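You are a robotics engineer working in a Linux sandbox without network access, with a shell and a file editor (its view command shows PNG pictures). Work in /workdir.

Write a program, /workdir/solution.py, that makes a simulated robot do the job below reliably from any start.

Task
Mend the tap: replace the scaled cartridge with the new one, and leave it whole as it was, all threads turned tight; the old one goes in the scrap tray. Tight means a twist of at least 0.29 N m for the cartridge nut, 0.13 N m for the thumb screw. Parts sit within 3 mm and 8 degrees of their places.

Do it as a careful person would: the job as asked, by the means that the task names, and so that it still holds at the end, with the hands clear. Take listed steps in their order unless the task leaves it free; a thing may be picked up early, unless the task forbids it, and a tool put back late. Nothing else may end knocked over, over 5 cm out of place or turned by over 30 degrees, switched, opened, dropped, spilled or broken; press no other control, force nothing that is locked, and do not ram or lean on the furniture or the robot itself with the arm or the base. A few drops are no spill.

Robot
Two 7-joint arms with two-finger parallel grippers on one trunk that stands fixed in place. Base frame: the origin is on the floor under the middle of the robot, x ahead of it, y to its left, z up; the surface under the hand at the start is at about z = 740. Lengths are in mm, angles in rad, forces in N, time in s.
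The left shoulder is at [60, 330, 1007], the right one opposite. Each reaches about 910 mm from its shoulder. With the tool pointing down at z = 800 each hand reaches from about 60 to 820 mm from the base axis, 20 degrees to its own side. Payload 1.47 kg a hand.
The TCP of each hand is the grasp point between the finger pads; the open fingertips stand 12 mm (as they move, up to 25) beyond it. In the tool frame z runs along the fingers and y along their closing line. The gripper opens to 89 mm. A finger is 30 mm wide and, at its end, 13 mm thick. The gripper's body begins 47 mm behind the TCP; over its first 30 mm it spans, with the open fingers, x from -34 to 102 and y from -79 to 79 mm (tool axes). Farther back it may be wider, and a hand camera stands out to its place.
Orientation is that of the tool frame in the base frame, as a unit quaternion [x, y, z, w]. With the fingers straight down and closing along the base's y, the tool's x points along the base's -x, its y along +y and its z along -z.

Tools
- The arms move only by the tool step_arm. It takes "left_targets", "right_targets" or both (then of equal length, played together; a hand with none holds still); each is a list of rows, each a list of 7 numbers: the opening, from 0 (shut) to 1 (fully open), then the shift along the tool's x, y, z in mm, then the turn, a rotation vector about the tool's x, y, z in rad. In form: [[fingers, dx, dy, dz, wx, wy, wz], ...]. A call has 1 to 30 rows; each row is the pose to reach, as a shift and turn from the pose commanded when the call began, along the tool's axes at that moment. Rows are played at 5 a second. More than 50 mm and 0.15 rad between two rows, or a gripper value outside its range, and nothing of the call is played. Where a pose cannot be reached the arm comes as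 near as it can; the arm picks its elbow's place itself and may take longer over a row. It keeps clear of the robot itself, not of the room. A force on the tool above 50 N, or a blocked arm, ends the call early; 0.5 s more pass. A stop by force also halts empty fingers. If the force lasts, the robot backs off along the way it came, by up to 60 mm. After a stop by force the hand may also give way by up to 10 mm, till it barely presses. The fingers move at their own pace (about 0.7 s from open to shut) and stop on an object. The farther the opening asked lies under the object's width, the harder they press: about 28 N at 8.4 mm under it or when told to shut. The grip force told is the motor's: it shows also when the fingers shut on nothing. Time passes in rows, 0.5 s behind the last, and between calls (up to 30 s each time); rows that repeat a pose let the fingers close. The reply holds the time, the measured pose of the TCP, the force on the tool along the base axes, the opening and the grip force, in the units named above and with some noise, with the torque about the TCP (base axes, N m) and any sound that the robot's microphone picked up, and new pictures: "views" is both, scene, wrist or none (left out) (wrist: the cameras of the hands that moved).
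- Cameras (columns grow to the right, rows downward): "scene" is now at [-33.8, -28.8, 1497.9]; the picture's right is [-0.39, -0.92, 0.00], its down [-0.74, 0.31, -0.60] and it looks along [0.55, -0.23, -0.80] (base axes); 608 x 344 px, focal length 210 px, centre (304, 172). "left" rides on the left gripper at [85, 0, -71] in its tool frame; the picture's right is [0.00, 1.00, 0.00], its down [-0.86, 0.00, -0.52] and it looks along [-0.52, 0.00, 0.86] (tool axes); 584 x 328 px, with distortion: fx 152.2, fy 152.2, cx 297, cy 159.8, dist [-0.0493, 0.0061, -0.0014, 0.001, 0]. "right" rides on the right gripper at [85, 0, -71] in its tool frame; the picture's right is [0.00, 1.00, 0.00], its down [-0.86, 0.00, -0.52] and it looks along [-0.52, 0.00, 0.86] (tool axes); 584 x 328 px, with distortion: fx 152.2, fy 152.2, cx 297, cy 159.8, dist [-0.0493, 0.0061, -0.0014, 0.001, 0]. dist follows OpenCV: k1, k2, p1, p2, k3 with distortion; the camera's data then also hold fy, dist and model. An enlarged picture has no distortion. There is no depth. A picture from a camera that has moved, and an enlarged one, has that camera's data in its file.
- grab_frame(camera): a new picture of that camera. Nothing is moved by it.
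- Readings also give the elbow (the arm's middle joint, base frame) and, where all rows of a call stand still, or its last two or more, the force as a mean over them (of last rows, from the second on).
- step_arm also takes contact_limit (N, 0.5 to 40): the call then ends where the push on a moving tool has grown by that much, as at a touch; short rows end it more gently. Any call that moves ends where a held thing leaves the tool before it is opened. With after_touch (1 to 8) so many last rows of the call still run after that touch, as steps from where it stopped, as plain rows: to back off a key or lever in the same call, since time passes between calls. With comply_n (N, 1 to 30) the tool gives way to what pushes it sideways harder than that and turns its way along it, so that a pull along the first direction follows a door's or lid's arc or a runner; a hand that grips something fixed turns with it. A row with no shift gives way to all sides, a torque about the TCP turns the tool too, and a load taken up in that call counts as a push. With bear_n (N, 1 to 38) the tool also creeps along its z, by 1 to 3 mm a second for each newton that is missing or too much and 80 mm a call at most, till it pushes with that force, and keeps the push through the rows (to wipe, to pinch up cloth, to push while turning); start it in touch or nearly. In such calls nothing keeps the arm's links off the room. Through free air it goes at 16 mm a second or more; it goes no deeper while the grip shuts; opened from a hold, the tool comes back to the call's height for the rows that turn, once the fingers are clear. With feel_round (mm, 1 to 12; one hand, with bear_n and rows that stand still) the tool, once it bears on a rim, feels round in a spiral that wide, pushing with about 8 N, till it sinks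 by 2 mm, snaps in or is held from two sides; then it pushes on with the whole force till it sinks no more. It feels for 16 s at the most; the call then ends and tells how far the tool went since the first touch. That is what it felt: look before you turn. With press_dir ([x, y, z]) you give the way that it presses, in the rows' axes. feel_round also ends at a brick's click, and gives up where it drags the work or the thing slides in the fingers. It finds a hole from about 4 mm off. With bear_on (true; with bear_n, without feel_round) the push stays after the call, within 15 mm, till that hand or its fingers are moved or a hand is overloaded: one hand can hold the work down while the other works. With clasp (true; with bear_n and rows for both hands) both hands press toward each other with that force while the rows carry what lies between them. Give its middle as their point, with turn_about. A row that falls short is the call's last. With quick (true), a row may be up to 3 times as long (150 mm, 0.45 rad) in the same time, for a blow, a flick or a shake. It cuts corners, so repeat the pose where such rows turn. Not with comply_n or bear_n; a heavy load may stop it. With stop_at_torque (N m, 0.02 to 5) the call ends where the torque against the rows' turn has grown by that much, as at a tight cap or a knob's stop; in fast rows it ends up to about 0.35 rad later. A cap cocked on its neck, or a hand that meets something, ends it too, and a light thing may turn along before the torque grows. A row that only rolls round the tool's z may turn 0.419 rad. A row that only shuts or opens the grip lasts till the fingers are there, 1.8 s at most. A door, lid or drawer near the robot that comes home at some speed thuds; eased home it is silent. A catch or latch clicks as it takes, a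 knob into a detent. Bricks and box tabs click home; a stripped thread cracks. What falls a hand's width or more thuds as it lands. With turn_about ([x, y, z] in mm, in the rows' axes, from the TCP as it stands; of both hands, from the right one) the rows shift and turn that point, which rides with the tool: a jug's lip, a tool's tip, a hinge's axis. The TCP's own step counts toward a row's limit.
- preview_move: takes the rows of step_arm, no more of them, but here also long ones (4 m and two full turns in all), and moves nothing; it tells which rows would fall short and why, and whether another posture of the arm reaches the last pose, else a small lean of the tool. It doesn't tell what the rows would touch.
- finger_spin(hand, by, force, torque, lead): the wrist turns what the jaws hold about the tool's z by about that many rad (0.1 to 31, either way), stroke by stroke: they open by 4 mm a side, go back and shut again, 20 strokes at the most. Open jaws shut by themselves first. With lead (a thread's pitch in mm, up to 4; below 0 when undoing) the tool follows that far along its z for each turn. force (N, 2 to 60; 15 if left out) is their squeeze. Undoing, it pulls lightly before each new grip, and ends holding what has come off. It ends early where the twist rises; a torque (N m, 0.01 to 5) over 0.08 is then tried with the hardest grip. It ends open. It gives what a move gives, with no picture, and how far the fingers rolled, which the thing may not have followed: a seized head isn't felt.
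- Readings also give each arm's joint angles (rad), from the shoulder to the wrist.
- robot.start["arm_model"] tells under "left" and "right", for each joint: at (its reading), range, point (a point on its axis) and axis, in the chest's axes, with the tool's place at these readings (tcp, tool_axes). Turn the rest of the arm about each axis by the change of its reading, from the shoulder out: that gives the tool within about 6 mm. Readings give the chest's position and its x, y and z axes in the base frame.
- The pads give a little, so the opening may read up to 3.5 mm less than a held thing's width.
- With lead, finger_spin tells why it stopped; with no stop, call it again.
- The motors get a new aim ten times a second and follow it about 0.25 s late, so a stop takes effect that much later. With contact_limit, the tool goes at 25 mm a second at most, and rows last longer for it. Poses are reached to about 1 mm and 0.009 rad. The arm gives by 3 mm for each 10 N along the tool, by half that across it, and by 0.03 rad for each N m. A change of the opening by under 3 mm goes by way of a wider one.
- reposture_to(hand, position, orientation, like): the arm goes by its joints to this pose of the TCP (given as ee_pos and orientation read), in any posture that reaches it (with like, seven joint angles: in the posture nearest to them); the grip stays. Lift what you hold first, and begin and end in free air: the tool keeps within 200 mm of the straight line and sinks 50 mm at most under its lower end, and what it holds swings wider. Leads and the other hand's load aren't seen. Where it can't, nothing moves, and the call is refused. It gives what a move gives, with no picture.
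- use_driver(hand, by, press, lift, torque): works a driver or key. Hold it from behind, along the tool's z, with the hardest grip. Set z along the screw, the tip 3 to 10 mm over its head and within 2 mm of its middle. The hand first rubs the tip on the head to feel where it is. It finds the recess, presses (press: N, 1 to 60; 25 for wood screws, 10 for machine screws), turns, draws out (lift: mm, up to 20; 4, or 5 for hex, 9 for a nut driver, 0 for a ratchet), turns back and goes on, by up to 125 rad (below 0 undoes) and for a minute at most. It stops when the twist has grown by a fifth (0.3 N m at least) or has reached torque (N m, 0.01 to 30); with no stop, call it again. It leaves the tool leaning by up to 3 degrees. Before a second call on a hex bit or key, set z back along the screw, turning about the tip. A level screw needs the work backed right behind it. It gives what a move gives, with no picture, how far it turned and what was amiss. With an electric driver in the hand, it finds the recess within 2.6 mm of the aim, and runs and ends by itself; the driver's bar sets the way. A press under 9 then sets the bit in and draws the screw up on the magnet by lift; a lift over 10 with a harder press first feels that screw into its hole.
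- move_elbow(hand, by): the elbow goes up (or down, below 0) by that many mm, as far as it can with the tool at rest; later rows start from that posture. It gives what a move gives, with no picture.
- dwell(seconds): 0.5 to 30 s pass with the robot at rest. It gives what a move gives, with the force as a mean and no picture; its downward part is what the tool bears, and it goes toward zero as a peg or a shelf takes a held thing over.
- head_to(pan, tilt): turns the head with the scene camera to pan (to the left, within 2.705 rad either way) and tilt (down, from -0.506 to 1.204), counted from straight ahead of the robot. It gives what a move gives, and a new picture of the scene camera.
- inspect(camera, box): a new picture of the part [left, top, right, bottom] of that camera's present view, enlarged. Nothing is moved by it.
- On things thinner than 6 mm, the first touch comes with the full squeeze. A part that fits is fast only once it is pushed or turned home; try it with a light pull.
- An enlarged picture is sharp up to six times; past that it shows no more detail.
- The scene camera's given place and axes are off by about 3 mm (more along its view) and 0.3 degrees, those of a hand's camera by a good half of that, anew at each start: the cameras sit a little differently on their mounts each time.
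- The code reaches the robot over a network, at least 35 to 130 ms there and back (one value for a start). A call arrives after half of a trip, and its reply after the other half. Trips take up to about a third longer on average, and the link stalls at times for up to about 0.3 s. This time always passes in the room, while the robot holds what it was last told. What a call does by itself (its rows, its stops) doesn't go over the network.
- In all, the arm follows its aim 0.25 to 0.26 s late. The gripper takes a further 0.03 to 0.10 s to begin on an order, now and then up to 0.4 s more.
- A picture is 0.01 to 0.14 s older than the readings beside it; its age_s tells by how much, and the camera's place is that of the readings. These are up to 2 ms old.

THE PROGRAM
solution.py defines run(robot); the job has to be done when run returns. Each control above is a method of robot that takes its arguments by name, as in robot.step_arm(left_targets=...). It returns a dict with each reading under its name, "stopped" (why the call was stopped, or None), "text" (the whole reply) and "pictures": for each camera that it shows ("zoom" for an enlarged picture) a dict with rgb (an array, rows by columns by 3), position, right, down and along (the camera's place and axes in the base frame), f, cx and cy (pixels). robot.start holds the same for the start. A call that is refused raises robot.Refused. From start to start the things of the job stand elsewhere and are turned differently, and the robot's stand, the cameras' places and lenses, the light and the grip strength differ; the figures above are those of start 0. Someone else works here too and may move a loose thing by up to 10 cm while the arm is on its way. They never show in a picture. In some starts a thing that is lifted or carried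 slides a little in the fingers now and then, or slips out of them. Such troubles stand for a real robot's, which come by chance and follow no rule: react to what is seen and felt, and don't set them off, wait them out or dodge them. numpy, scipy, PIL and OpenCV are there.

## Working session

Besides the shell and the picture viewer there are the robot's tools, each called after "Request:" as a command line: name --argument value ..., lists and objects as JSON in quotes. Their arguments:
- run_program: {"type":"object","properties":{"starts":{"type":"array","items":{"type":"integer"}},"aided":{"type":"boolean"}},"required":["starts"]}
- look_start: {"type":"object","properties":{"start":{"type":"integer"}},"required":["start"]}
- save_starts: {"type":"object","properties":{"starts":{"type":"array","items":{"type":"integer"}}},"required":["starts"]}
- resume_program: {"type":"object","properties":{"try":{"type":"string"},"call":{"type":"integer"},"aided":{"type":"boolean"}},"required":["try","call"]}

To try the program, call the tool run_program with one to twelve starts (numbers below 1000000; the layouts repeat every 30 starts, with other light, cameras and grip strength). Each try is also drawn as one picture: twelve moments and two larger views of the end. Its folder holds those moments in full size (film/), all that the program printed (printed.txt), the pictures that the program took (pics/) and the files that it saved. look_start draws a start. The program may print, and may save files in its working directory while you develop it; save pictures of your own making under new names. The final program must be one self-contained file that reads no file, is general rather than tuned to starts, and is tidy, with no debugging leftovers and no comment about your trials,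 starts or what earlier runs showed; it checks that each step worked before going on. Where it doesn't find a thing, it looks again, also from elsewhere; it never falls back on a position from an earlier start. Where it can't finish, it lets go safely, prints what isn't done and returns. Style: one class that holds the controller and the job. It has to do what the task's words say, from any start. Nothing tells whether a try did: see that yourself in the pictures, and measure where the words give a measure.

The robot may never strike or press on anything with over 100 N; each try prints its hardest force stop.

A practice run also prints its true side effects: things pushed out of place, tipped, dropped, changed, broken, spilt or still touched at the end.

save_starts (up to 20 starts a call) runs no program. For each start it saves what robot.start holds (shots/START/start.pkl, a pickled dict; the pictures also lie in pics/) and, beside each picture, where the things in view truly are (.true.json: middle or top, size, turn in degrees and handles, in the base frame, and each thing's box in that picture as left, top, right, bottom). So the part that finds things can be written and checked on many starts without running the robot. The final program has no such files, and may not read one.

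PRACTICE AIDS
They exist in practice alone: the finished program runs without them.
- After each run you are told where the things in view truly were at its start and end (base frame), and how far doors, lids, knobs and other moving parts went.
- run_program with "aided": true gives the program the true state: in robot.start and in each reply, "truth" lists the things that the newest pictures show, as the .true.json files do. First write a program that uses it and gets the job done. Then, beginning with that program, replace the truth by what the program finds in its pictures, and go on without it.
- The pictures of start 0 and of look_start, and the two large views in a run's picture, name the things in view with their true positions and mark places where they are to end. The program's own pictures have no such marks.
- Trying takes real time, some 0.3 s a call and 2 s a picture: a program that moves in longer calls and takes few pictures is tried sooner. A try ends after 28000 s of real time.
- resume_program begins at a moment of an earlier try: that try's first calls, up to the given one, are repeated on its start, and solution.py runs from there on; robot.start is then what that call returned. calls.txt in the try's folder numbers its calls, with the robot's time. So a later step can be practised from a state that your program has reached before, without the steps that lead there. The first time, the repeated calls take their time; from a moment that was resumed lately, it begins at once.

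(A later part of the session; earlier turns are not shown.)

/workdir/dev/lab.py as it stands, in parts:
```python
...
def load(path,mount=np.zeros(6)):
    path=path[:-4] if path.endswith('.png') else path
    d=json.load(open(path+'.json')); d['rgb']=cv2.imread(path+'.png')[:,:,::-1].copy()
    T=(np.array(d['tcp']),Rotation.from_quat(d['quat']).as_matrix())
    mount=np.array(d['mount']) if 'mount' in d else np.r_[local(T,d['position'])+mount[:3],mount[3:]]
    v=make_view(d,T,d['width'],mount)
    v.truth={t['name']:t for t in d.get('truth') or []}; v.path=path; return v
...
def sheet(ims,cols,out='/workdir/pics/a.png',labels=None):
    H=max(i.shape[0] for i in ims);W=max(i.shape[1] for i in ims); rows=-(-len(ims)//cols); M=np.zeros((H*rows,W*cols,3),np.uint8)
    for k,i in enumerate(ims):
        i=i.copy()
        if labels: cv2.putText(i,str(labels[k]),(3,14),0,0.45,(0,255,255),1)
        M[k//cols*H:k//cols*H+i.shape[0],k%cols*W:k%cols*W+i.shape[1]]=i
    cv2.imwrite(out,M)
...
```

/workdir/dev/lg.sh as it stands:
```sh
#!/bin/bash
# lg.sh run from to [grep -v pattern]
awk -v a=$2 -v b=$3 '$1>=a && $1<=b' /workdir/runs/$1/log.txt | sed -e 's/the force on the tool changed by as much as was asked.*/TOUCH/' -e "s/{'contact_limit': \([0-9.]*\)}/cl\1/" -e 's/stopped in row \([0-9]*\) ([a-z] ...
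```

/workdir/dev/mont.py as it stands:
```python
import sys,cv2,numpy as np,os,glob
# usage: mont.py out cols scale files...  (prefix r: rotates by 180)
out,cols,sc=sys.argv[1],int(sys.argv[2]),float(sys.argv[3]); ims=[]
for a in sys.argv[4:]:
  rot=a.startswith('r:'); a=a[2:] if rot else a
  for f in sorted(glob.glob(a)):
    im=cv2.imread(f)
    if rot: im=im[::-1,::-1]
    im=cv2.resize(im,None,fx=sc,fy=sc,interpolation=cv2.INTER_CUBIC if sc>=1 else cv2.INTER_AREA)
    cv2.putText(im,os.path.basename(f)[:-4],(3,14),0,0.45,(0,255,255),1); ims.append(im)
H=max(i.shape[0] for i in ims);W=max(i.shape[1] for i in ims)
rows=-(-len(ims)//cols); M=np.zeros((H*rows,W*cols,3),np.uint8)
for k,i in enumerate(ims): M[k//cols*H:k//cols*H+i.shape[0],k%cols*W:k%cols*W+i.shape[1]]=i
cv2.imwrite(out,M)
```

Request:
run_program --starts '[27,28,29,31,33,35,37,38,41,45,47,50]' --aided true

```text
start 27: the program ran to its end; ended at 896 s after 355 calls; force stops 0; side effects: mt worn was dropped, not set down; picture: runs/024_start27/film.png
truly, at the start (base frame, mm): new cartridge middle [520.0, 234.0, 787.0], turned -104.0 degrees; tap lever middle [513.0, -50.0, 873.0], turned -90.0 degrees; cover dome middle [547.0, -50.0, 846.0], turned -90.0 degrees; thumb screw middle [547.0, -50.0, 881.0], turned -90.0 degrees; scrap top [585.0, -226.0, 744.0], turned -96.0 degrees; mixer tap middle [512.0, -50.0, 790.0], turned -90.0 degrees; tap kit board middle [512.0, 180.0, 754.0], turned -82.0 degrees; scrap tray middle [585.0, -226.0, 755.0], turned -96.0 degrees
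truly, at the end (base frame, mm): new cartridge middle [520.0, 234.0, 787.0], turned -104.0 degrees; tap lever middle [365.0, -108.0, 747.0], turned -67.0 degrees; cartridge nut middle [383.0, 43.0, 751.0], turned 41.0 degrees; cover dome middle [443.0, -184.0, 758.0], turned -94.0 degrees; thumb screw middle [485.0, 103.0, 769.0], turned 150.0 degrees; scaled cartridge middle [519.0, -159.0, 757.0], turned 146.0 degrees; scrap top [590.0, -230.0, 744.0], turned -97.0 degrees; clip pack middle [462.0, 540.0, 749.0], turned -86.0 degrees; brown site box right inner wall middle [454.0, 649.0, 741.0], turned to 0.0 degrees (shut 90.0, open 0.0); olive pack middle [572.0, 540.0, 749.0], turned -86.0 degrees; brown site box right wall top middle [454.0, 678.0, 741.0], turned to 0.0 degrees (shut 90.0, open 0.0)
truly, parts that move: brown site box right inner wall turns from 90 (shut) to 0 (open) degrees: 0 at the start, 0 to 0 on the way, 0 at the end; brown site box right wall top turns from 90 (shut) to 0 (open) degrees: 0 at the start, 0 to 0 on the way, 0 at the end
Trying to take off the thumb screw: the thumb screw slipped out of the fingers.
Trying to take off the cartridge nut: the cartridge nut slipped out of the fingers.
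Trying to put the old cartridge in the scrap tray: the old cartridge slipped out of the fingers.
Trying to put the old cartridge in the scrap tray: the fingers had no room at the old cartridge.
Trying to put the old cartridge in the scrap tray: the fingers had no room at the old cartridge.
Trying to put the old cartridge in the scrap tray: the fingers did not close on the old cartridge.
Trying to put the old cartridge in the scrap tray: the fingers had no room at the old cartridge.
Trying to put the old cartridge in the scrap tray: the fingers had no room at the old cartridge.
Trying to put the old cartridge in the scrap tray: the fingers had no room at the old cartridge.
Trying to put the old cartridge in the scrap tray: the fingers had no room at the old cartridge.
Trying to put the old cartridge in the scrap tray: the fingers did not close on the old cartridge.
Trying to put the old cartridge in the scrap tray: the fingers did not close on the old cartridge.
Not done: put the old cartridge in the scrap tray; fit the new cartridge; fit the cartridge nut; fit the cover dome; fit the lever; fit the thumb screw.
t 896 cpu 270 pics 96

start 28: the program ran to its end; ended at 956 s after 440 calls; force stops 0; side effects: none; picture: runs/024_start28/film.png
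truly, at the start (base frame, mm): new cartridge middle [461.0, 379.0, 787.0], turned 18.0 degrees; tap lever middle [513.0, 100.0, 873.0], turned -90.0 degrees; cover dome middle [547.0, 100.0, 846.0], turned -90.0 degrees; thumb screw middle [547.0, 100.0, 881.0], turned -90.0 degrees; scrap top [584.0, -155.0, 744.0], turned -115.0 degrees; tap kit board middle [492.0, 340.0, 754.0], turned -98.0 degrees; tap leaflet middle [750.0, 211.0, 873.0], turned -80.0 degrees; mixer tap middle [512.0, 100.0, 790.0], turned -90.0 degrees; clip pack middle [462.0, 690.0, 749.0], turned -86.0 degrees; scrap tray middle [584.0, -155.0, 755.0], turned -115.0 degrees; olive pack middle [572.0, 690.0, 749.0], turned -86.0 degrees
truly, at the end (base frame, mm): new cartridge middle [546.0, 100.0, 848.0], turned -89.0 degrees; tap lever middle [513.0, 99.0, 873.0], turned -89.0 degrees; cover dome middle [547.0, 100.0, 846.0], turned -90.0 degrees; thumb screw middle [547.0, 100.0, 881.0], turned 171.0 degrees; scaled cartridge middle [585.0, -155.0, 777.0], turned -89.0 degrees; scrap top [584.0, -155.0, 744.0], turned -115.0 degrees; tap kit board middle [492.0, 340.0, 754.0], turned -98.0 degrees
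truly, parts that move: brown site box right inner wall turns from 90 (shut) to 0 (open) degrees: 0 at the start, 0 to 0 on the way, 0 at the end
Trying to take off the cartridge nut: the cartridge nut slipped out of the fingers.
Trying to fit the lever: the lever slipped out of the fingers.
Trying to fit the thumb screw: the thumb screw slipped out of the fingers.
The tap is mended.
t 956 cpu 216 pics 101

start 29: the program ran to its end; ended at 1707 s after 696 calls; force stops 0; side effects: none; picture: runs/024_start29/film.png
truly, at the start (base frame, mm): new cartridge middle [461.0, 379.0, 787.0], turned 103.0 degrees; tap lever middle [413.0, 100.0, 873.0], turned -90.0 degrees; cover dome middle [447.0, 100.0, 846.0], turned -90.0 degrees; thumb screw middle [447.0, 100.0, 881.0], turned -90.0 degrees; scrap top [469.0, -124.0, 744.0], turned -59.0 degrees; tap kit board middle [426.0, 345.0, 754.0], turned -77.0 degrees; scrap tray middle [469.0, -124.0, 755.0], turned -59.0 degrees; mixer tap middle [412.0, 100.0, 790.0], turned -90.0 degrees; tap leaflet middle [675.0, 148.0, 873.0], turned -91.0 degrees
truly, at the end (base frame, mm): new cartridge middle [446.0, 100.0, 848.0], turned -90.0 degrees; tap lever middle [357.0, 32.0, 754.0], turned -12.0 degrees; cartridge nut middle [447.0, 100.0, 843.0], turned -158.0 degrees; cover dome middle [447.0, 100.0, 846.0], turned -65.0 degrees; thumb screw middle [405.0, 266.0, 769.0], turned 85.0 degrees; scaled cartridge middle [472.0, -127.0, 777.0], turned 44.0 degrees; scrap top [469.0, -124.0, 744.0], turned -59.0 degrees; tap kit board middle [426.0, 345.0, 754.0], turned -77.0 degrees; clip pack middle [362.0, 690.0, 749.0], turned -86.0 degrees
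truly, parts that move: brown site box right inner wall turns from 90 (shut) to 0 (open) degrees: 0 at the start, 0 to 0 on the way, 0 at the end
Trying to take off the lever: the lever slipped out of the fingers.
Trying to put the old cartridge in the scrap tray: the old cartridge slipped out of the fingers.
Trying to put the old cartridge in the scrap tray: the old cartridge slipped out of the fingers.
Trying to fit the cartridge nut: the cartridge nut slipped out of the fingers.
Trying to fit the cover dome: the cover dome slipped out of the fingers.
Trying to fit the lever: the lever does not sit right.
Trying to fit the lever: the lever does not sit right.
Trying to fit the lever: the lever does not sit right.
Trying to fit the lever: the lever does not go on.
Trying to fit the lever: the lever does not sit right.
Trying to fit the lever: the lever does not sit right.
Trying to fit the lever: the lever does not sit right.
Trying to fit the lever: the lever slipped out of the fingers.
Trying to fit the lever: the lever was not found.
Trying to fit the lever: the lever was not found.
Not done: fit the lever; fit the thumb screw.
t 1707 cpu 663 pics 218

start 31: the program ran to its end; ended at 987 s after 409 calls; force stops 0; side effects: none; picture: runs/024_start31/film.png
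truly, at the start (base frame, mm): new cartridge middle [623.0, 206.0, 787.0], turned -179.0 degrees; tap lever middle [613.0, -50.0, 873.0], turned -90.0 degrees; cover dome middle [647.0, -50.0, 846.0], turned -90.0 degrees; thumb screw middle [647.0, -50.0, 881.0], turned -90.0 degrees; scrap top [671.0, -236.0, 744.0], turned -107.0 degrees; mixer tap middle [612.0, -50.0, 790.0], turned -90.0 degrees
truly, at the end (base frame, mm): new cartridge middle [642.0, 117.0, 787.0], turned -178.0 degrees; tap lever middle [613.0, -50.0, 872.0], turned -90.0 degrees; cover dome middle [647.0, -50.0, 846.0], turned -90.0 degrees; thumb screw middle [493.0, -93.0, 748.0], turned 74.0 degrees; scaled cartridge middle [646.0, -50.0, 848.0], turned -90.0 degrees; scrap top [671.0, -236.0, 744.0], turned -107.0 degrees; clip pack middle [562.0, 540.0, 749.0], turned -86.0 degrees
truly, parts that move: brown site box right inner wall turns from 90 (shut) to 0 (open) degrees: 0 at the start, 0 to 0 on the way, 0 at the end; brown site box right wall top turns from 90 (shut) to 0 (open) degrees: 0 at the start, 0 to 0 on the way, 0 at the end; brown site box right back ear turns from 90 (shut) to 0 (open) degrees: 0 at the start, 0 to 0 on the way, 0 at the end; brown site box right outer wall turns from 90 (shut) to 0 (open) degrees: 0 at the start, 0 to 0 on the way, 0 at the end; brown site box right lid wing turns from 90 (shut) to 0 (open) degrees: 0 at the start, 0 to 0 on the way, 0 at the end; brown site box right front ear turns from 90 (shut) to 0 (open) degrees: -0 at the start, -0 to -0 on the way, -0 at the end; brown site box back wall turns from 90 (shut) to 0 (open) degrees: -0 at the start, -0 to -0 on the way, -0 at the end; brown site box lid turns from 90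 (shut) to 0 (open) degrees: -0 at the start, -0 to -0 on the way, -0 at the end
Trying to take off the thumb screw: the thumb screw slipped out of the fingers.
Trying to take off the thumb screw: the fingers had no room at the thumb screw.
Trying to take off the thumb screw: the fingers had no room at the thumb screw.
Trying to take off the thumb screw: the thumb screw did not go into its socket.
Trying to take off the thumb screw: the fingers did not close on the thumb screw.
Trying to take off the thumb screw: the fingers did not close on the thumb screw.
Trying to take off the thumb screw: the fingers did not close on the thumb screw.
Trying to take off the thumb screw: the fingers did not close on the thumb screw.
Trying to take off the thumb screw: the fingers did not close on the thumb screw.
Trying to take off the thumb screw: the fingers did not close on the thumb screw.
Not done: take off the thumb screw; take off the lever; take off the cover dome; take off the cartridge nut; put the old cartridge in the scrap tray; fit the new cartridge; fit the cartridge nut; fit the cover dome; fit the lever; fit the thumb screw.
t 987 cpu 243 pics 155

start 33: the program ran to its end; ended at 816 s after 388 calls; force stops 0; side effects: none; picture: runs/024_start33/film.png
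truly, at the start (base frame, mm): new cartridge middle [602.0, 245.0, 787.0], turned 38.0 degrees; tap lever middle [563.0, 0.0, 873.0], turned -90.0 degrees; cover dome middle [597.0, 0.0, 846.0], turned -90.0 degrees; thumb screw middle [597.0, 0.0, 881.0], turned -90.0 degrees; scrap top [664.0, -164.0, 744.0], turned -97.0 degrees
truly, at the end (base frame, mm): new cartridge middle [602.0, 245.0, 787.0], turned 38.0 degrees; tap lever middle [433.0, 77.0, 747.0], turned -157.0 degrees; cartridge nut middle [536.0, -147.0, 751.0], turned 33.0 degrees; cover dome middle [448.0, -60.0, 758.0], turned -61.0 degrees; thumb screw middle [458.0, 216.0, 769.0], turned -7.0 degrees; scaled cartridge middle [447.0, -149.0, 756.0], turned -65.0 degrees; scrap top [664.0, -172.0, 744.0], turned -94.0 degrees; clip pack middle [512.0, 590.0, 749.0], turned -86.0 degrees; tap kit board middle [521.0, 268.0, 754.0], turned -112.0 degrees
Trying to take off the cartridge nut: the cartridge nut slipped out of the fingers.
Trying to put the old cartridge in the scrap tray: the old cartridge slipped out of the fingers.
Trying to put the old cartridge in the scrap tray: the scrap tray is out of reach.
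Trying to put the old cartridge in the scrap tray: the scrap tray is out of reach.
Trying to put the old cartridge in the scrap tray: the scrap tray is out of reach.
Trying to put the old cartridge in the scrap tray: the scrap tray is out of reach.
Trying to put the old cartridge in the scrap tray: the scrap tray is out of reach.
Trying to put the old cartridge in the scrap tray: the scrap tray is out of reach.
Trying to put the old cartridge in the scrap tray: the scrap tray is out of reach.
Trying to put the old cartridge in the scrap tray: the scrap tray is out of reach.
Trying to put the old cartridge in the scrap tray: the scrap tray is out of reach.
Not done: put the old cartridge in the scrap tray; fit the new cartridge; fit the cartridge nut; fit the cover dome; fit the lever; fit the thumb screw.
t 816 cpu 219 pics 92

start 35: the program ran to its end; ended at 1463 s after 667 calls; force stops 0; side effects: mt worn was dropped, not set down; mt cartridge was dropped, not set down; mt nut was dropped, not set down; picture: runs/024_start35/film.png
truly, at the start (base frame, mm): new cartridge middle [384.0, 207.0, 787.0], turned -156.0 degrees; tap lever middle [413.0, -50.0, 873.0], turned -90.0 degrees; cover dome middle [447.0, -50.0, 846.0], turned -90.0 degrees; thumb screw middle [447.0, -50.0, 881.0], turned -90.0 degrees; scrap top [493.0, -294.0, 744.0], turned -73.0 degrees; tap kit board middle [414.0, 238.0, 754.0], turned -101.0 degrees; mixer tap middle [412.0, -50.0, 790.0], turned -90.0 degrees; scrap tray middle [493.0, -294.0, 755.0], turned -73.0 degrees
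truly, at the end (base frame, mm): new cartridge middle [445.0, -50.0, 848.0], turned -89.0 degrees; tap lever middle [413.0, -51.0, 873.0], turned -89.0 degrees; cover dome middle [447.0, -50.0, 846.0], turned 52.0 degrees; thumb screw middle [447.0, -50.0, 881.0], turned -83.0 degrees; scaled cartridge middle [493.0, -292.0, 777.0], turned -89.0 degrees; scrap top [493.0, -294.0, 744.0], turned -73.0 degrees; clip pack middle [362.0, 540.0, 749.0], turned -86.0 degrees; olive pack middle [472.0, 540.0, 749.0], turned -86.0 degrees; scrap tray middle [493.0, -294.0, 755.0], turned -73.0 degrees; tap kit board middle [414.0, 238.0, 754.0], turned -101.0 degrees; brown site box right inner wall middle [354.0, 649.0, 741.0], turned to 0.0 degrees (shut 90.0, open 0.0); brown site box right wall top middle [354.0, 678.0, 741.0], turned to 0.0 degrees (shut 90.0, open 0.0)
truly, parts that move: brown site box right inner wall turns from 90 (shut) to 0 (open) degrees: 0 at the start, 0 to 0 on the way, 0 at the end; brown site box right wall top turns from 90 (shut) to 0 (open) degrees: 0 at the start, 0 to 0 on the way, 0 at the end; brown site box right outer wall turns from 90 (shut) to 0 (open) degrees: 0 at the start, 0 to 0 on the way, 0 at the end; brown site box right back ear turns from 90 (shut) to 0 (open) degrees: 0 at the start, 0 to 0 on the way, 0 at the end; brown site box right lid wing turns from 90 (shut) to 0 (open) degrees: 0 at the start, 0 to 0 on the way, 0 at the end; brown site box right front ear turns from 90 (shut) to 0 (open) degrees: -0 at the start, -0 to -0 on the way, -0 at the end; brown site box front wall turns from 90 (shut) to 0 (open) degrees: 0 at the start, 0 to 0 on the way, 0 at the end; brown site box back wall turns from 90 (shut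) to 0 (open) degrees: -0 at the start, -0 to -0 on the way, -0 at the end
Trying to take off the lever: the lever slipped out of the fingers.
Trying to take off the cover dome: the cover dome slipped out of the fingers.
Trying to take off the cartridge nut: the cartridge nut slipped out of the fingers.
Trying to take off the cartridge nut: it found no way there; nothing moved.
Trying to take off the cartridge nut: it found no way there; nothing moved.
Trying to put the old cartridge in the scrap tray: the old cartridge slipped out of the fingers.
Trying to fit the new cartridge: the new cartridge slipped out of the fingers.
Trying to fit the thumb screw: the thumb screw slipped out of the fingers.
The tap is mended.
t 1463 cpu 328 pics 183

start 37: the program ran to its end; ended at 734 s after 257 calls; force stops 0; side effects: none; picture: runs/024_start37/film.png
truly, at the start (base frame, mm): new cartridge middle [514.0, 343.0, 773.0], turned -147.0 degrees; tap lever middle [463.0, -50.0, 873.0], turned -90.0 degrees; cover dome middle [497.0, -50.0, 846.0], turned -90.0 degrees; thumb screw middle [497.0, -50.0, 881.0], turned -90.0 degrees; scrap top [505.0, -248.0, 744.0], turned -115.0 degrees; tap kit board middle [444.0, 173.0, 754.0], turned -82.0 degrees; mixer tap middle [462.0, -50.0, 790.0], turned -90.0 degrees; scrap tray middle [505.0, -248.0, 755.0], turned -115.0 degrees
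truly, at the end (base frame, mm): new cartridge middle [514.0, 343.0, 773.0], turned -147.0 degrees; tap lever middle [463.0, -50.0, 872.0], turned -90.0 degrees; cover dome middle [497.0, -50.0, 846.0], turned -90.0 degrees; thumb screw middle [423.0, 33.0, 748.0], turned -114.0 degrees; scrap top [505.0, -248.0, 744.0], turned -115.0 degrees; clip pack middle [412.0, 540.0, 749.0], turned -86.0 degrees; olive pack middle [522.0, 540.0, 749.0], turned -86.0 degrees; brown site box right inner wall middle [404.0, 649.0, 741.0], turned to 0.0 degrees (shut 90.0, open 0.0); scrap tray middle [505.0, -248.0, 755.0], turned -115.0 degrees; brown site box right wall top middle [404.0, 678.0, 741.0], turned to 0.0 degrees (shut 90.0, open 0.0)
truly, parts that move: brown site box right inner wall turns from 90 (shut) to 0 (open) degrees: 0 at the start, 0 to 0 on the way, 0 at the end; brown site box right wall top turns from 90 (shut) to 0 (open) degrees: 0 at the start, 0 to 0 on the way, 0 at the end; brown site box right back ear turns from 90 (shut) to 0 (open) degrees: 0 at the start, 0 to 0 on the way, 0 at the end; brown site box right outer wall turns from 90 (shut) to 0 (open) degrees: 0 at the start, 0 to 0 on the way, 0 at the end; brown site box right lid wing turns from 90 (shut) to 0 (open) degrees: 0 at the start, 0 to 0 on the way, 0 at the end; brown site box right front ear turns from 90 (shut) to 0 (open) degrees: -0 at the start, -0 to -0 on the way, -0 at the end
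Trying to take off the thumb screw: the thumb screw slipped out of the fingers.
Trying to take off the thumb screw: the fingers had no room at the thumb screw.
Trying to take off the thumb screw: the fingers had no room at the thumb screw.
Trying to take off the thumb screw: the fingers had no room at the thumb screw.
Trying to take off the thumb screw: the fingers had no room at the thumb screw.
Trying to take off the thumb screw: the fingers had no room at the thumb screw.
Trying to take off the thumb screw: the fingers had no room at the thumb screw.
Trying to take off the thumb screw: the fingers had no room at the thumb screw.
Trying to take off the thumb screw: the fingers had no room at the thumb screw.
Trying to take off the thumb screw: the fingers had no room at the thumb screw.
Not done: take off the thumb screw; take off the lever; take off the cover dome; take off the cartridge nut; put the old cartridge in the scrap tray; fit the new cartridge; fit the cartridge nut; fit the cover dome; fit the lever; fit the thumb screw.
t 734 cpu 316 pics 94

start 38: the program ran to its end; ended at 871 s after 402 calls; force stops 0; side effects: mt dome is still touched; picture: runs/024_start38/film.png
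truly, at the start (base frame, mm): new cartridge middle [515.0, 375.0, 773.0], turned 94.0 degrees; tap lever middle [413.0, 0.0, 873.0], turned -90.0 degrees; cover dome middle [447.0, 0.0, 846.0], turned -90.0 degrees; thumb screw middle [447.0, 0.0, 881.0], turned -90.0 degrees; scrap top [474.0, -159.0, 744.0], turned -94.0 degrees; mixer tap middle [412.0, 0.0, 790.0], turned -90.0 degrees; scrap tray middle [474.0, -159.0, 755.0], turned -94.0 degrees; tap leaflet middle [664.0, -43.0, 873.0], turned -96.0 degrees; tap kit board middle [377.0, 265.0, 754.0], turned -103.0 degrees
truly, at the end (base frame, mm): new cartridge middle [515.0, 375.0, 773.0], turned 94.0 degrees; tap lever middle [267.0, -55.0, 747.0], turned -74.0 degrees; cartridge nut middle [447.0, 0.0, 843.0], turned -90.0 degrees; cover dome middle [177.0, 64.0, 749.0], turned 127.0 degrees; thumb screw middle [325.0, 203.0, 769.0], turned 61.0 degrees; scaled cartridge middle [446.0, 0.0, 848.0], turned -90.0 degrees; scrap top [474.0, -159.0, 744.0], turned -94.0 degrees; clip pack middle [362.0, 590.0, 749.0], turned -86.0 degrees; tap kit board middle [377.0, 265.0, 754.0], turned -103.0 degrees; olive pack middle [472.0, 590.0, 749.0], turned -86.0 degrees; brown site box right inner wall middle [354.0, 699.0, 741.0], turned to 0.0 degrees (shut 90.0, open 0.0)
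truly, parts that move: brown site box right inner wall turns from 90 (shut) to 0 (open) degrees: 0 at the start, 0 to 0 on the way, 0 at the end; brown site box right wall top turns from 90 (shut) to 0 (open) degrees: 0 at the start, 0 to 0 on the way, 0 at the end; brown site box right back ear turns from 90 (shut) to 0 (open) degrees: 0 at the start, 0 to 0 on the way, 0 at the end; brown site box right lid wing turns from 90 (shut) to 0 (open) degrees: 0 at the start, 0 to 0 on the way, 0 at the end; brown site box right outer wall turns from 90 (shut) to 0 (open) degrees: 0 at the start, 0 to 0 on the way, 0 at the end
Trying to take off the thumb screw: the thumb screw slipped out of the fingers.
Trying to take off the cover dome: the cover dome slipped out of the fingers.
Trying to take off the cover dome: the cover dome was not found.
Trying to take off the cover dome: the cover dome was not found.
Trying to take off the cover dome: the cover dome was not found.
Trying to take off the cover dome: the cover dome was not found.
Trying to take off the cover dome: the cover dome was not found.
Trying to take off the cover dome: the cover dome was not found.
Trying to take off the cover dome: the cover dome was not found.
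Trying to take off the cover dome: the cover dome was not found.
Trying to take off the cover dome: the cover dome was not found.
Not done: take off the cover dome; take off the cartridge nut; put the old cartridge in the scrap tray; fit the new cartridge; fit the cartridge nut; fit the cover dome; fit the lever; fit the thumb screw.
t 871 cpu 354 pics 210

start 41: the program ran to its end; ended at 856 s after 412 calls; force stops 0; side effects: none; picture: runs/024_start41/film.png
truly, at the start (base frame, mm): new cartridge middle [399.0, 387.0, 773.0], turned -96.0 degrees; tap lever middle [463.0, 0.0, 873.0], turned -90.0 degrees; cover dome middle [497.0, 0.0, 846.0], turned -90.0 degrees; thumb screw middle [497.0, 0.0, 881.0], turned -90.0 degrees; scrap top [506.0, -225.0, 744.0], turned -99.0 degrees; mixer tap middle [462.0, 0.0, 790.0], turned -90.0 degrees; tap kit board middle [450.0, 260.0, 754.0], turned -60.0 degrees; scrap tray middle [506.0, -225.0, 755.0], turned -99.0 degrees
truly, at the end (base frame, mm): new cartridge middle [399.0, 387.0, 773.0], turned -96.0 degrees; tap lever middle [463.0, 0.0, 872.0], turned -90.0 degrees; cover dome middle [497.0, 0.0, 846.0], turned -90.0 degrees; thumb screw middle [806.0, 296.0, 751.0], turned 176.0 degrees; scrap top [506.0, -225.0, 744.0], turned -99.0 degrees; clip pack middle [412.0, 590.0, 749.0], turned -86.0 degrees; tap kit board middle [450.0, 260.0, 754.0], turned -60.0 degrees; olive pack middle [522.0, 590.0, 749.0], turned -86.0 degrees; brown site box right inner wall middle [404.0, 699.0, 741.0], turned to 0.0 degrees (shut 90.0, open 0.0)
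truly, parts that move: brown site box right inner wall turns from 90 (shut) to 0 (open) degrees: 0 at the start, 0 to 0 on the way, 0 at the end; brown site box right wall top turns from 90 (shut) to 0 (open) degrees: 0 at the start, 0 to 0 on the way, 0 at the end; brown site box right outer wall turns from 90 (shut) to 0 (open) degrees: 0 at the start, 0 to 0 on the way, 0 at the end; brown site box right front ear turns from 90 (shut) to 0 (open) degrees: -0 at the start, -0 to -0 on the way, -0 at the end; brown site box right back ear turns from 90 (shut) to 0 (open) degrees: 0 at the start, 0 to 0 on the way, 0 at the end; brown site box right lid wing turns from 90 (shut) to 0 (open) degrees: 0 at the start, 0 to 0 on the way, 0 at the end
Trying to take off the thumb screw: the thumb screw slipped out of the fingers.
Trying to take off the thumb screw: the thumb screw was not found.
Trying to take off the thumb screw: the thumb screw was not found.
Trying to take off the thumb screw: the thumb screw was not found.
Trying to take off the thumb screw: the thumb screw was not found.
Trying to take off the thumb screw: the thumb screw was not found.
Trying to take off the thumb screw: the thumb screw was not found.
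Trying to take off the thumb screw: the thumb screw was not found.
Trying to take off the thumb screw: the thumb screw was not found.
Trying to take off the thumb screw: the thumb screw was not found.
Not done: take off the thumb screw; take off the lever; take off the cover dome; take off the cartridge nut; put the old cartridge in the scrap tray; fit the new cartridge; fit the cartridge nut; fit the cover dome; fit the lever; fit the thumb screw.
t 856 cpu 299 pics 227

start 45: the program ran to its end; ended at 1146 s after 518 calls; force stops 0; side effects: none; picture: runs/024_start45/film.png
truly, at the start (base frame, mm): new cartridge middle [426.0, 197.0, 787.0], turned -9.0 degrees; tap lever middle [463.0, 50.0, 873.0], turned -90.0 degrees; cover dome middle [497.0, 50.0, 846.0], turned -90.0 degrees; thumb screw middle [497.0, 50.0, 881.0], turned -90.0 degrees; scrap top [523.0, -215.0, 744.0], turned -84.0 degrees; mixer tap middle [462.0, 50.0, 790.0], turned -90.0 degrees; tap kit board middle [454.0, 305.0, 754.0], turned -82.0 degrees; scrap tray middle [523.0, -215.0, 755.0], turned -84.0 degrees; tap leaflet middle [686.0, 163.0, 873.0], turned -91.0 degrees
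truly, at the end (base frame, mm): new cartridge middle [496.0, 50.0, 848.0], turned -92.0 degrees; tap lever middle [463.0, 51.0, 873.0], turned -92.0 degrees; cover dome middle [497.0, 50.0, 846.0], turned 165.0 degrees; thumb screw middle [497.0, 50.0, 881.0], turned 117.0 degrees; scaled cartridge middle [525.0, -214.0, 777.0], turned -100.0 degrees; scrap top [523.0, -215.0, 744.0], turned -84.0 degrees; tap kit board middle [455.0, 305.0, 754.0], turned -82.0 degrees; clip pack middle [412.0, 640.0, 749.0], turned -86.0 degrees; olive pack middle [522.0, 640.0, 749.0], turned -86.0 degrees
Trying to check the new cartridge: the new cartridge slipped out of the fingers.
Trying to take off the thumb screw: the thumb screw slipped out of the fingers.
Trying to take off the thumb screw: the fingers had no room at the thumb screw.
Trying to take off the thumb screw: the fingers had no room at the thumb screw.
Trying to take off the thumb screw: the fingers had no room at the thumb screw.
Trying to take off the thumb screw: the fingers had no room at the thumb screw.
Trying to take off the thumb screw: the fingers had no room at the thumb screw.
Trying to take off the cover dome: the cover dome slipped out of the fingers.
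Trying to put the old cartridge in the scrap tray: the old cartridge slipped out of the fingers.
Trying to fit the cartridge nut: the cartridge nut slipped out of the fingers.
The tap is mended.
t 1146 cpu 278 pics 121

start 47: the program ran to its end; ended at 1045 s after 460 calls; force stops 0; side effects: none; picture: runs/024_start47/film.png
truly, at the start (base frame, mm): new cartridge middle [432.0, 132.0, 756.0], turned 12.0 degrees; tap lever middle [513.0, 50.0, 873.0], turned -90.0 degrees; cover dome middle [547.0, 50.0, 846.0], turned -90.0 degrees; thumb screw middle [547.0, 50.0, 881.0], turned -90.0 degrees; scrap top [559.0, -152.0, 744.0], turned -75.0 degrees; tap kit board middle [472.0, 298.0, 754.0], turned -81.0 degrees; mixer tap middle [512.0, 50.0, 790.0], turned -90.0 degrees; scrap tray middle [559.0, -152.0, 755.0], turned -75.0 degrees; tap leaflet middle [725.0, 174.0, 873.0], turned -89.0 degrees
truly, at the end (base frame, mm): new cartridge middle [546.0, 50.0, 848.0], turned -88.0 degrees; tap lever middle [513.0, 49.0, 873.0], turned -88.0 degrees; cover dome middle [547.0, 50.0, 846.0], turned 88.0 degrees; thumb screw middle [547.0, 50.0, 881.0], turned -77.0 degrees; scaled cartridge middle [559.0, -150.0, 777.0], turned -88.0 degrees; scrap top [559.0, -152.0, 744.0], turned -75.0 degrees; tap kit board middle [472.0, 298.0, 754.0], turned -81.0 degrees; clip pack middle [462.0, 640.0, 749.0], turned -86.0 degrees
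Trying to take off the lever: the lever slipped out of the fingers.
Trying to take off the lever: the fingers had no room at the lever.
Trying to take off the lever: the fingers had no room at the lever.
Trying to take off the cover dome: the cover dome slipped out of the fingers.
The tap is mended.
t 1045 cpu 286 pics 102

start 50: the program ran to its end; ended at 277 s after 141 calls; force stops 0; side effects: none; picture: runs/024_start50/film.png
truly, at the start (base frame, mm): new cartridge middle [415.0, 33.0, 764.0], turned 0.0 degrees; tap lever middle [413.0, -50.0, 873.0], turned -90.0 degrees; cover dome middle [447.0, -50.0, 846.0], turned -90.0 degrees; thumb screw middle [447.0, -50.0, 881.0], turned -90.0 degrees; scrap top [464.0, -306.0, 744.0], turned -107.0 degrees; mixer tap middle [412.0, -50.0, 790.0], turned -90.0 degrees; tap kit board middle [325.0, 183.0, 754.0], turned -87.0 degrees; tap leaflet middle [656.0, -90.0, 873.0], turned -93.0 degrees; scrap tray middle [464.0, -306.0, 755.0], turned -107.0 degrees
truly, at the end (base frame, mm): new cartridge middle [415.0, 33.0, 764.0], turned 0.0 degrees; tap lever middle [413.0, -50.0, 873.0], turned -90.0 degrees; cover dome middle [447.0, -50.0, 846.0], turned -90.0 degrees; thumb screw middle [447.0, -50.0, 881.0], turned -90.0 degrees; scrap top [464.0, -306.0, 744.0], turned -107.0 degrees; clip pack middle [362.0, 540.0, 749.0], turned -86.0 degrees; olive pack middle [472.0, 540.0, 749.0], turned -86.0 degrees; scrap tray middle [464.0, -306.0, 755.0], turned -107.0 degrees; brown site box right inner wall middle [354.0, 649.0, 741.0], turned to 0.0 degrees (shut 90.0, open 0.0); brown site box right wall top middle [354.0, 678.0, 741.0], turned to 0.0 degrees (shut 90.0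, open 0.0); tap kit board middle [325.0, 183.0, 754.0], turned -87.0 degrees; brown site box right outer wall middle [354.0, 707.0, 741.0], turned to 0.0 degrees (shut 90.0, open 0.0)
truly, parts that move: brown site box right inner wall turns from 90 (shut) to 0 (open) degrees: 0 at the start, 0 to 0 on the way, 0 at the end; brown site box right wall top turns from 90 (shut) to 0 (open) degrees: 0 at the start, 0 to 0 on the way, 0 at the end; brown site box right outer wall turns from 90 (shut) to 0 (open) degrees: 0 at the start, 0 to 0 on the way, 0 at the end
Trying to survey the table: the tap was not found.
Trying to survey the table: the tap was not found.
Trying to survey the table: the tap was not found.
Trying to survey the table: the tap was not found.
Trying to survey the table: the tap was not found.
Trying to survey the table: the tap was not found.
Trying to survey the table: the tap was not found.
Trying to survey the table: the tap was not found.
Trying to survey the table: the tap was not found.
Trying to survey the table: the tap was not found.
Not done: survey the table; check the new cartridge; take off the thumb screw; take off the lever; take off the cover dome; take off the cartridge nut; put the old cartridge in the scrap tray; fit the new cartridge; fit the cartridge nut; fit the cover dome; fit the lever; fit the thumb screw.
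t 277 cpu 83 pics 40
```

```bash
cd /workdir; W=130 dev/lg.sh 024_start50 0 45 ' \. ' | head -42 | awk 'NR<4||NR%3==0'; python3 dev/mont.py pics/a.png 2 1 r:'runs/024_start50/v00[1-4].png'
```

```text
 0 > survey r
 13 spot body [v1] 5 [([444.3 -49.9 740. ] ln0.00 x-3.14 z-0.99) 0.27] 0.2s
 13 spot body [v1] 5 [([371.2 6.1 740. ] ln0.00 x-3.08 z-1.74) 0.15] 0.1s
 13 spot body [v1] 5 [([634.3 58.9 740. ] ln0.00 x-3.09 z-1.96) 0.12] 0.1s
 13 spot body [v1] 5 [([446.2 -50.8 740. ] ln0.00 x-3.10 z-0.95) 0.17] 0.2s
 17 spot body [v2] 5 [([625.5 -283.1 740. ] ln0.00 x3.11 z-0.18) 0.21] 0.1s
 17 spot body [v2] 5 [([446. -50.3 740. ] ln0.00 x3.12 z-1.39) 0.21] 0.1s
 21 spot body [v3] 5 [([631.5 53.3 740. ] ln0.00 x3.10 z1.81) 0.19] 0.1s
 21 spot body [v3] 5 [([447.2 -52. 740. ] ln0.00 x-3.08 z2.46) 0.15] 0.1s
 21 spot body [v3] 5 [([445. 8.2 740. ] ln0.00 x-3.06 z0.72) 0.09] 0.1s
 25 spot body [v4] 5 [([630.8 52.1 740. ] ln0.00 x3.10 z-2.65) 0.24] 0.1s
 25 spot body [v4] 5 [([629.7 -181. 740. ] ln0.00 x3.10 z0.53) 0.20] 0.1s
 25 spot body [v4] 5 [([630.8 52.1 740. ] ln0.00 x3.10 z-2.67) 0.24] 0.1s
 29 > survey l
 39 spot body [v5] 5 [([372.2 6.2 740. ] ln0.00 x-3.08 z-1.31) 0.15] 0.1s
 39 spot body [v5] 5 [([634.2 59.6 740. ] ln0.00 x-3.05 z1.77) 0.13] 0.2s
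```

View /workdir/pics/a.png

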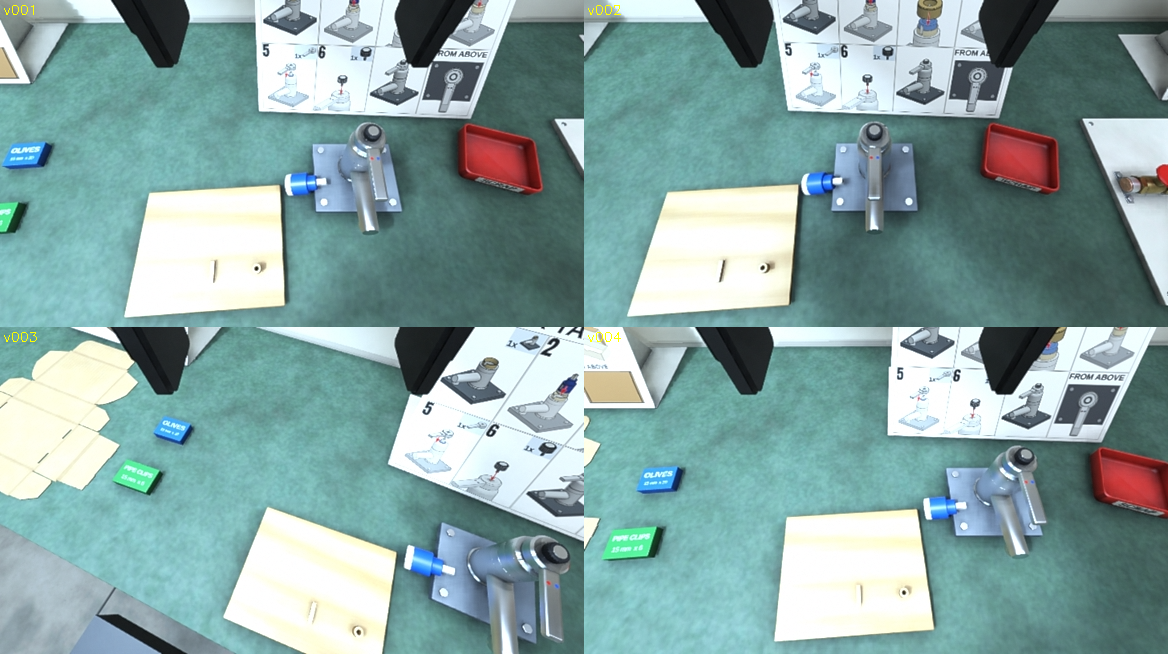

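Request:
save_starts --starts '[1000,1001,1002,1003,1004,1005,1006,1007,1008,1009,1010,1011,1012,1013,1014,1015,1016,1017,1018,1019]'

```text
shots/1000: start.pkl, pics/000_scene.true.json, pics/000_right.true.json, pics/000_left.true.json
shots/1001: start.pkl, pics/000_scene.true.json, pics/000_right.true.json, pics/000_left.true.json
shots/1002: start.pkl, pics/000_scene.true.json, pics/000_right.true.json, pics/000_left.true.json
shots/1003: start.pkl, pics/000_scene.true.json, pics/000_right.true.json, pics/000_left.true.json
shots/1004: start.pkl, pics/000_scene.true.json, pics/000_right.true.json, pics/000_left.true.json
shots/1005: start.pkl, pics/000_scene.true.json, pics/000_right.true.json, pics/000_left.true.json
shots/1006: start.pkl, pics/000_scene.true.json, pics/000_right.true.json, pics/000_left.true.json
shots/1007: start.pkl, pics/000_scene.true.json, pics/000_right.true.json, pics/000_left.true.json
shots/1008: start.pkl, pics/000_scene.true.json, pics/000_right.true.json, pics/000_left.true.json
shots/1009: start.pkl, pics/000_scene.true.json, pics/000_right.true.json, pics/000_left.true.json
shots/1010: start.pkl, pics/000_scene.true.json, pics/000_right.true.json, pics/000_left.true.json
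shots/1011: start.pkl, pics/000_scene.true.json, pics/000_right.true.json, pics/000_left.true.json
shots/1012: start.pkl, pics/000_scene.true.json, pics/000_right.true.json, pics/000_left.true.json
shots/1013: start.pkl, pics/000_scene.true.json, pics/000_right.true.json, pics/000_left.true.json
shots/1014: start.pkl, pics/000_scene.true.json, pics/000_right.true.json, pics/000_left.true.json
shots/1015: start.pkl, pics/000_scene.true.json, pics/000_right.true.json, pics/000_left.true.json
shots/1016: start.pkl, pics/000_scene.true.json, pics/000_right.true.json, pics/000_left.true.json
shots/1017: start.pkl, pics/000_scene.true.json, pics/000_right.true.json, pics/000_left.true.json
shots/1018: start.pkl, pics/000_scene.true.json, pics/000_right.true.json, pics/000_left.true.json
shots/1019: start.pkl, pics/000_scene.true.json, pics/000_right.true.json, pics/000_left.true.json
```

Request:
save_starts --starts '[1020,1021,1022,1023,1024,1025,1026,1027,1028,1029,1030,1031,1032,1033,1034,1035,1036,1037,1038,1039]'

```text
shots/1020: start.pkl, pics/000_scene.true.json, pics/000_right.true.json, pics/000_left.true.json
shots/1021: start.pkl, pics/000_scene.true.json, pics/000_right.true.json, pics/000_left.true.json
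shots/1022: start.pkl, pics/000_scene.true.json, pics/000_right.true.json, pics/000_left.true.json
shots/1023: start.pkl, pics/000_scene.true.json, pics/000_right.true.json, pics/000_left.true.json
shots/1024: start.pkl, pics/000_scene.true.json, pics/000_right.true.json, pics/000_left.true.json
shots/1025: start.pkl, pics/000_scene.true.json, pics/000_right.true.json, pics/000_left.true.json
shots/1026: start.pkl, pics/000_scene.true.json, pics/000_right.true.json, pics/000_left.true.json
shots/1027: start.pkl, pics/000_scene.true.json, pics/000_right.true.json, pics/000_left.true.json
shots/1028: start.pkl, pics/000_scene.true.json, pics/000_right.true.json, pics/000_left.true.json
shots/1029: start.pkl, pics/000_scene.true.json, pics/000_right.true.json, pics/000_left.true.json
shots/1030: start.pkl, pics/000_scene.true.json, pics/000_right.true.json, pics/000_left.true.json
shots/1031: start.pkl, pics/000_scene.true.json, pics/000_right.true.json, pics/000_left.true.json
shots/1032: start.pkl, pics/000_scene.true.json, pics/000_right.true.json, pics/000_left.true.json
shots/1033: start.pkl, pics/000_scene.true.json, pics/000_right.true.json, pics/000_left.true.json
shots/1034: start.pkl, pics/000_scene.true.json, pics/000_right.true.json, pics/000_left.true.json
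shots/1035: start.pkl, pics/000_scene.true.json, pics/000_right.true.json, pics/000_left.true.json
shots/1036: start.pkl, pics/000_scene.true.json, pics/000_right.true.json, pics/000_left.true.json
shots/1037: start.pkl, pics/000_scene.true.json, pics/000_right.true.json, pics/000_left.true.json
shots/1038: start.pkl, pics/000_scene.true.json, pics/000_right.true.json, pics/000_left.true.json
shots/1039: start.pkl, pics/000_scene.true.json, pics/000_right.true.json, pics/000_left.true.json
```

Request:
save_starts --starts '[1040,1041,1042,1043,1044,1045,1046,1047,1048,1049,1050,1051,1052,1053,1054,1055,1056,1057,1058,50]'

```text
shots/1040: start.pkl, pics/000_scene.true.json, pics/000_right.true.json, pics/000_left.true.json
shots/1041: start.pkl, pics/000_scene.true.json, pics/000_right.true.json, pics/000_left.true.json
shots/1042: start.pkl, pics/000_scene.true.json, pics/000_right.true.json, pics/000_left.true.json
shots/1043: start.pkl, pics/000_scene.true.json, pics/000_right.true.json, pics/000_left.true.json
shots/1044: start.pkl, pics/000_scene.true.json, pics/000_right.true.json, pics/000_left.true.json
shots/1045: start.pkl, pics/000_scene.true.json, pics/000_right.true.json, pics/000_left.true.json
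shots/1046: start.pkl, pics/000_scene.true.json, pics/000_right.true.json, pics/000_left.true.json
shots/1047: start.pkl, pics/000_scene.true.json, pics/000_right.true.json, pics/000_left.true.json
shots/1048: start.pkl, pics/000_scene.true.json, pics/000_right.true.json, pics/000_left.true.json
shots/1049: start.pkl, pics/000_scene.true.json, pics/000_right.true.json, pics/000_left.true.json
shots/1050: start.pkl, pics/000_scene.true.json, pics/000_right.true.json, pics/000_left.true.json
shots/1051: start.pkl, pics/000_scene.true.json, pics/000_right.true.json, pics/000_left.true.json
shots/1052: start.pkl, pics/000_scene.true.json, pics/000_right.true.json, pics/000_left.true.json
shots/1053: start.pkl, pics/000_scene.true.json, pics/000_right.true.json, pics/000_left.true.json
shots/1054: start.pkl, pics/000_scene.true.json, pics/000_right.true.json, pics/000_left.true.json
shots/1055: start.pkl, pics/000_scene.true.json, pics/000_right.true.json, pics/000_left.true.json
shots/1056: start.pkl, pics/000_scene.true.json, pics/000_right.true.json, pics/000_left.true.json
shots/1057: start.pkl, pics/000_scene.true.json, pics/000_right.true.json, pics/000_left.true.json
shots/1058: start.pkl, pics/000_scene.true.json, pics/000_right.true.json, pics/000_left.true.json
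shots/50: start.pkl, pics/000_scene.true.json, pics/000_right.true.json, pics/000_left.true.json
```

```bash
cd /workdir && cat > dev/t13.py <<'EOF'
exec(open('/workdir/dev/lab.py').read())
import pickle
rows=[]
for f in glob.glob('/workdir/shots/*/start.pkl'):
    s=pickle.load(open(f,'rb'))
    for h in ('left','right'):
        rgb=cv2.blur(s['pictures'][h]['rgb'].astype(np.float32)/255,(3,3)); H,S,V=cv2.split(cv2.cvtColor(rgb,cv2.COLOR_RGB2HSV))
        m=(H>75)&(H<195)&(S>.12)&(S<.65)&(V>.15); c=np.median(rgb[m]/rgb[m][:,1:2],0)
        g=cv2.cvtColor(s['pictures'][h]['rgb'],cv2.COLOR_RGB2GRAY).astype(np.float32)
        hp=g-cv2.medianBlur(g,3); noise=np.std(hp[cv2.erode(m.astype(np.uint8),np.ones((7,7)))>0])
        sharp=np.percentile(np.abs(cv2.Laplacian(cv2.GaussianBlur(g,(0,0),.6),-1)),99)
        rows.append((int(f.split('/')[-2]),h,c[0],c[2],np.median(V[m]),np.median(H[m]),np.median(S[m]),m.mean(),noise,sharp,s['pictures'][h]['rgb']))
A=np.array([r[2:10] for r in rows]); print('r/g b/g V H S share noise sharp'); print(np.percentile(A,[0,2,10,50,90,98,100],axis=0))
print([r[:10] for r in rows if r[0]==50])
print('corr L/R',np.corrcoef(A[0::2,0],A[1::2,0])[0,1],np.corrcoef(A[0::2,2],A[1::2,2])[0,1])
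pick=[rows[i] for k in (0,1,2) for i in (np.argmin(A[:,k]),np.argmax(A[:,k]))]+[rows[np.argmax(A[:,6])],rows[np.argmin(A[:,7])],rows[np.argmin(A[:,5])]]
sheet([r[-1][::-1,::-1,::-1] for r in pick],3,labels=['%d %s %.2f %.2f %.2f'%r[:5] for r in pick])
pickle.dump([r[:10] for r in rows],open('/tmp/casts.pkl','wb'))
EOF
python3 dev/t13.py
```

```text
r/g b/g V H S share noise sharp
[[  0.68   0.74   0.36  87.62   0.17   0.13   0.76  23.8 ]
 [  0.71   0.76   0.37 102.51   0.19   0.16   0.84  25.83]
 [  0.75   0.78   0.41 109.77   0.19   0.19   0.96  31.25]
 [  0.8    0.83   0.49 131.52   0.22   0.24   1.35  48.26]
 [  0.83   0.89   0.59 154.34   0.25   0.31   1.86  67.66]
 [  0.86   0.94   0.68 165.57   0.29   0.38   2.06  75.88]
 [  0.9    0.97   0.72 175.26   0.32   0.39   2.26  94.81]]
[(50, 'left', np.float32(0.68093383), np.float32(0.9744293), np.float32(0.52461874), np.float32(175.25507), np.float32(0.3199022), np.float64(0.33192031406615435), np.float32(1.2723421), np.float32(51.449512)), (50, 'right', np.float32(0.73868316), np.float32(0.9267156), np.float32(0.4819172), np.float32(163.72876), np.float32(0.26134545), np.float64(0.2311957066488473), np.float32(1.1060119), np.float32(43.27497))]
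corr L/R 0.5976427777285575 0.3418030208447005
```

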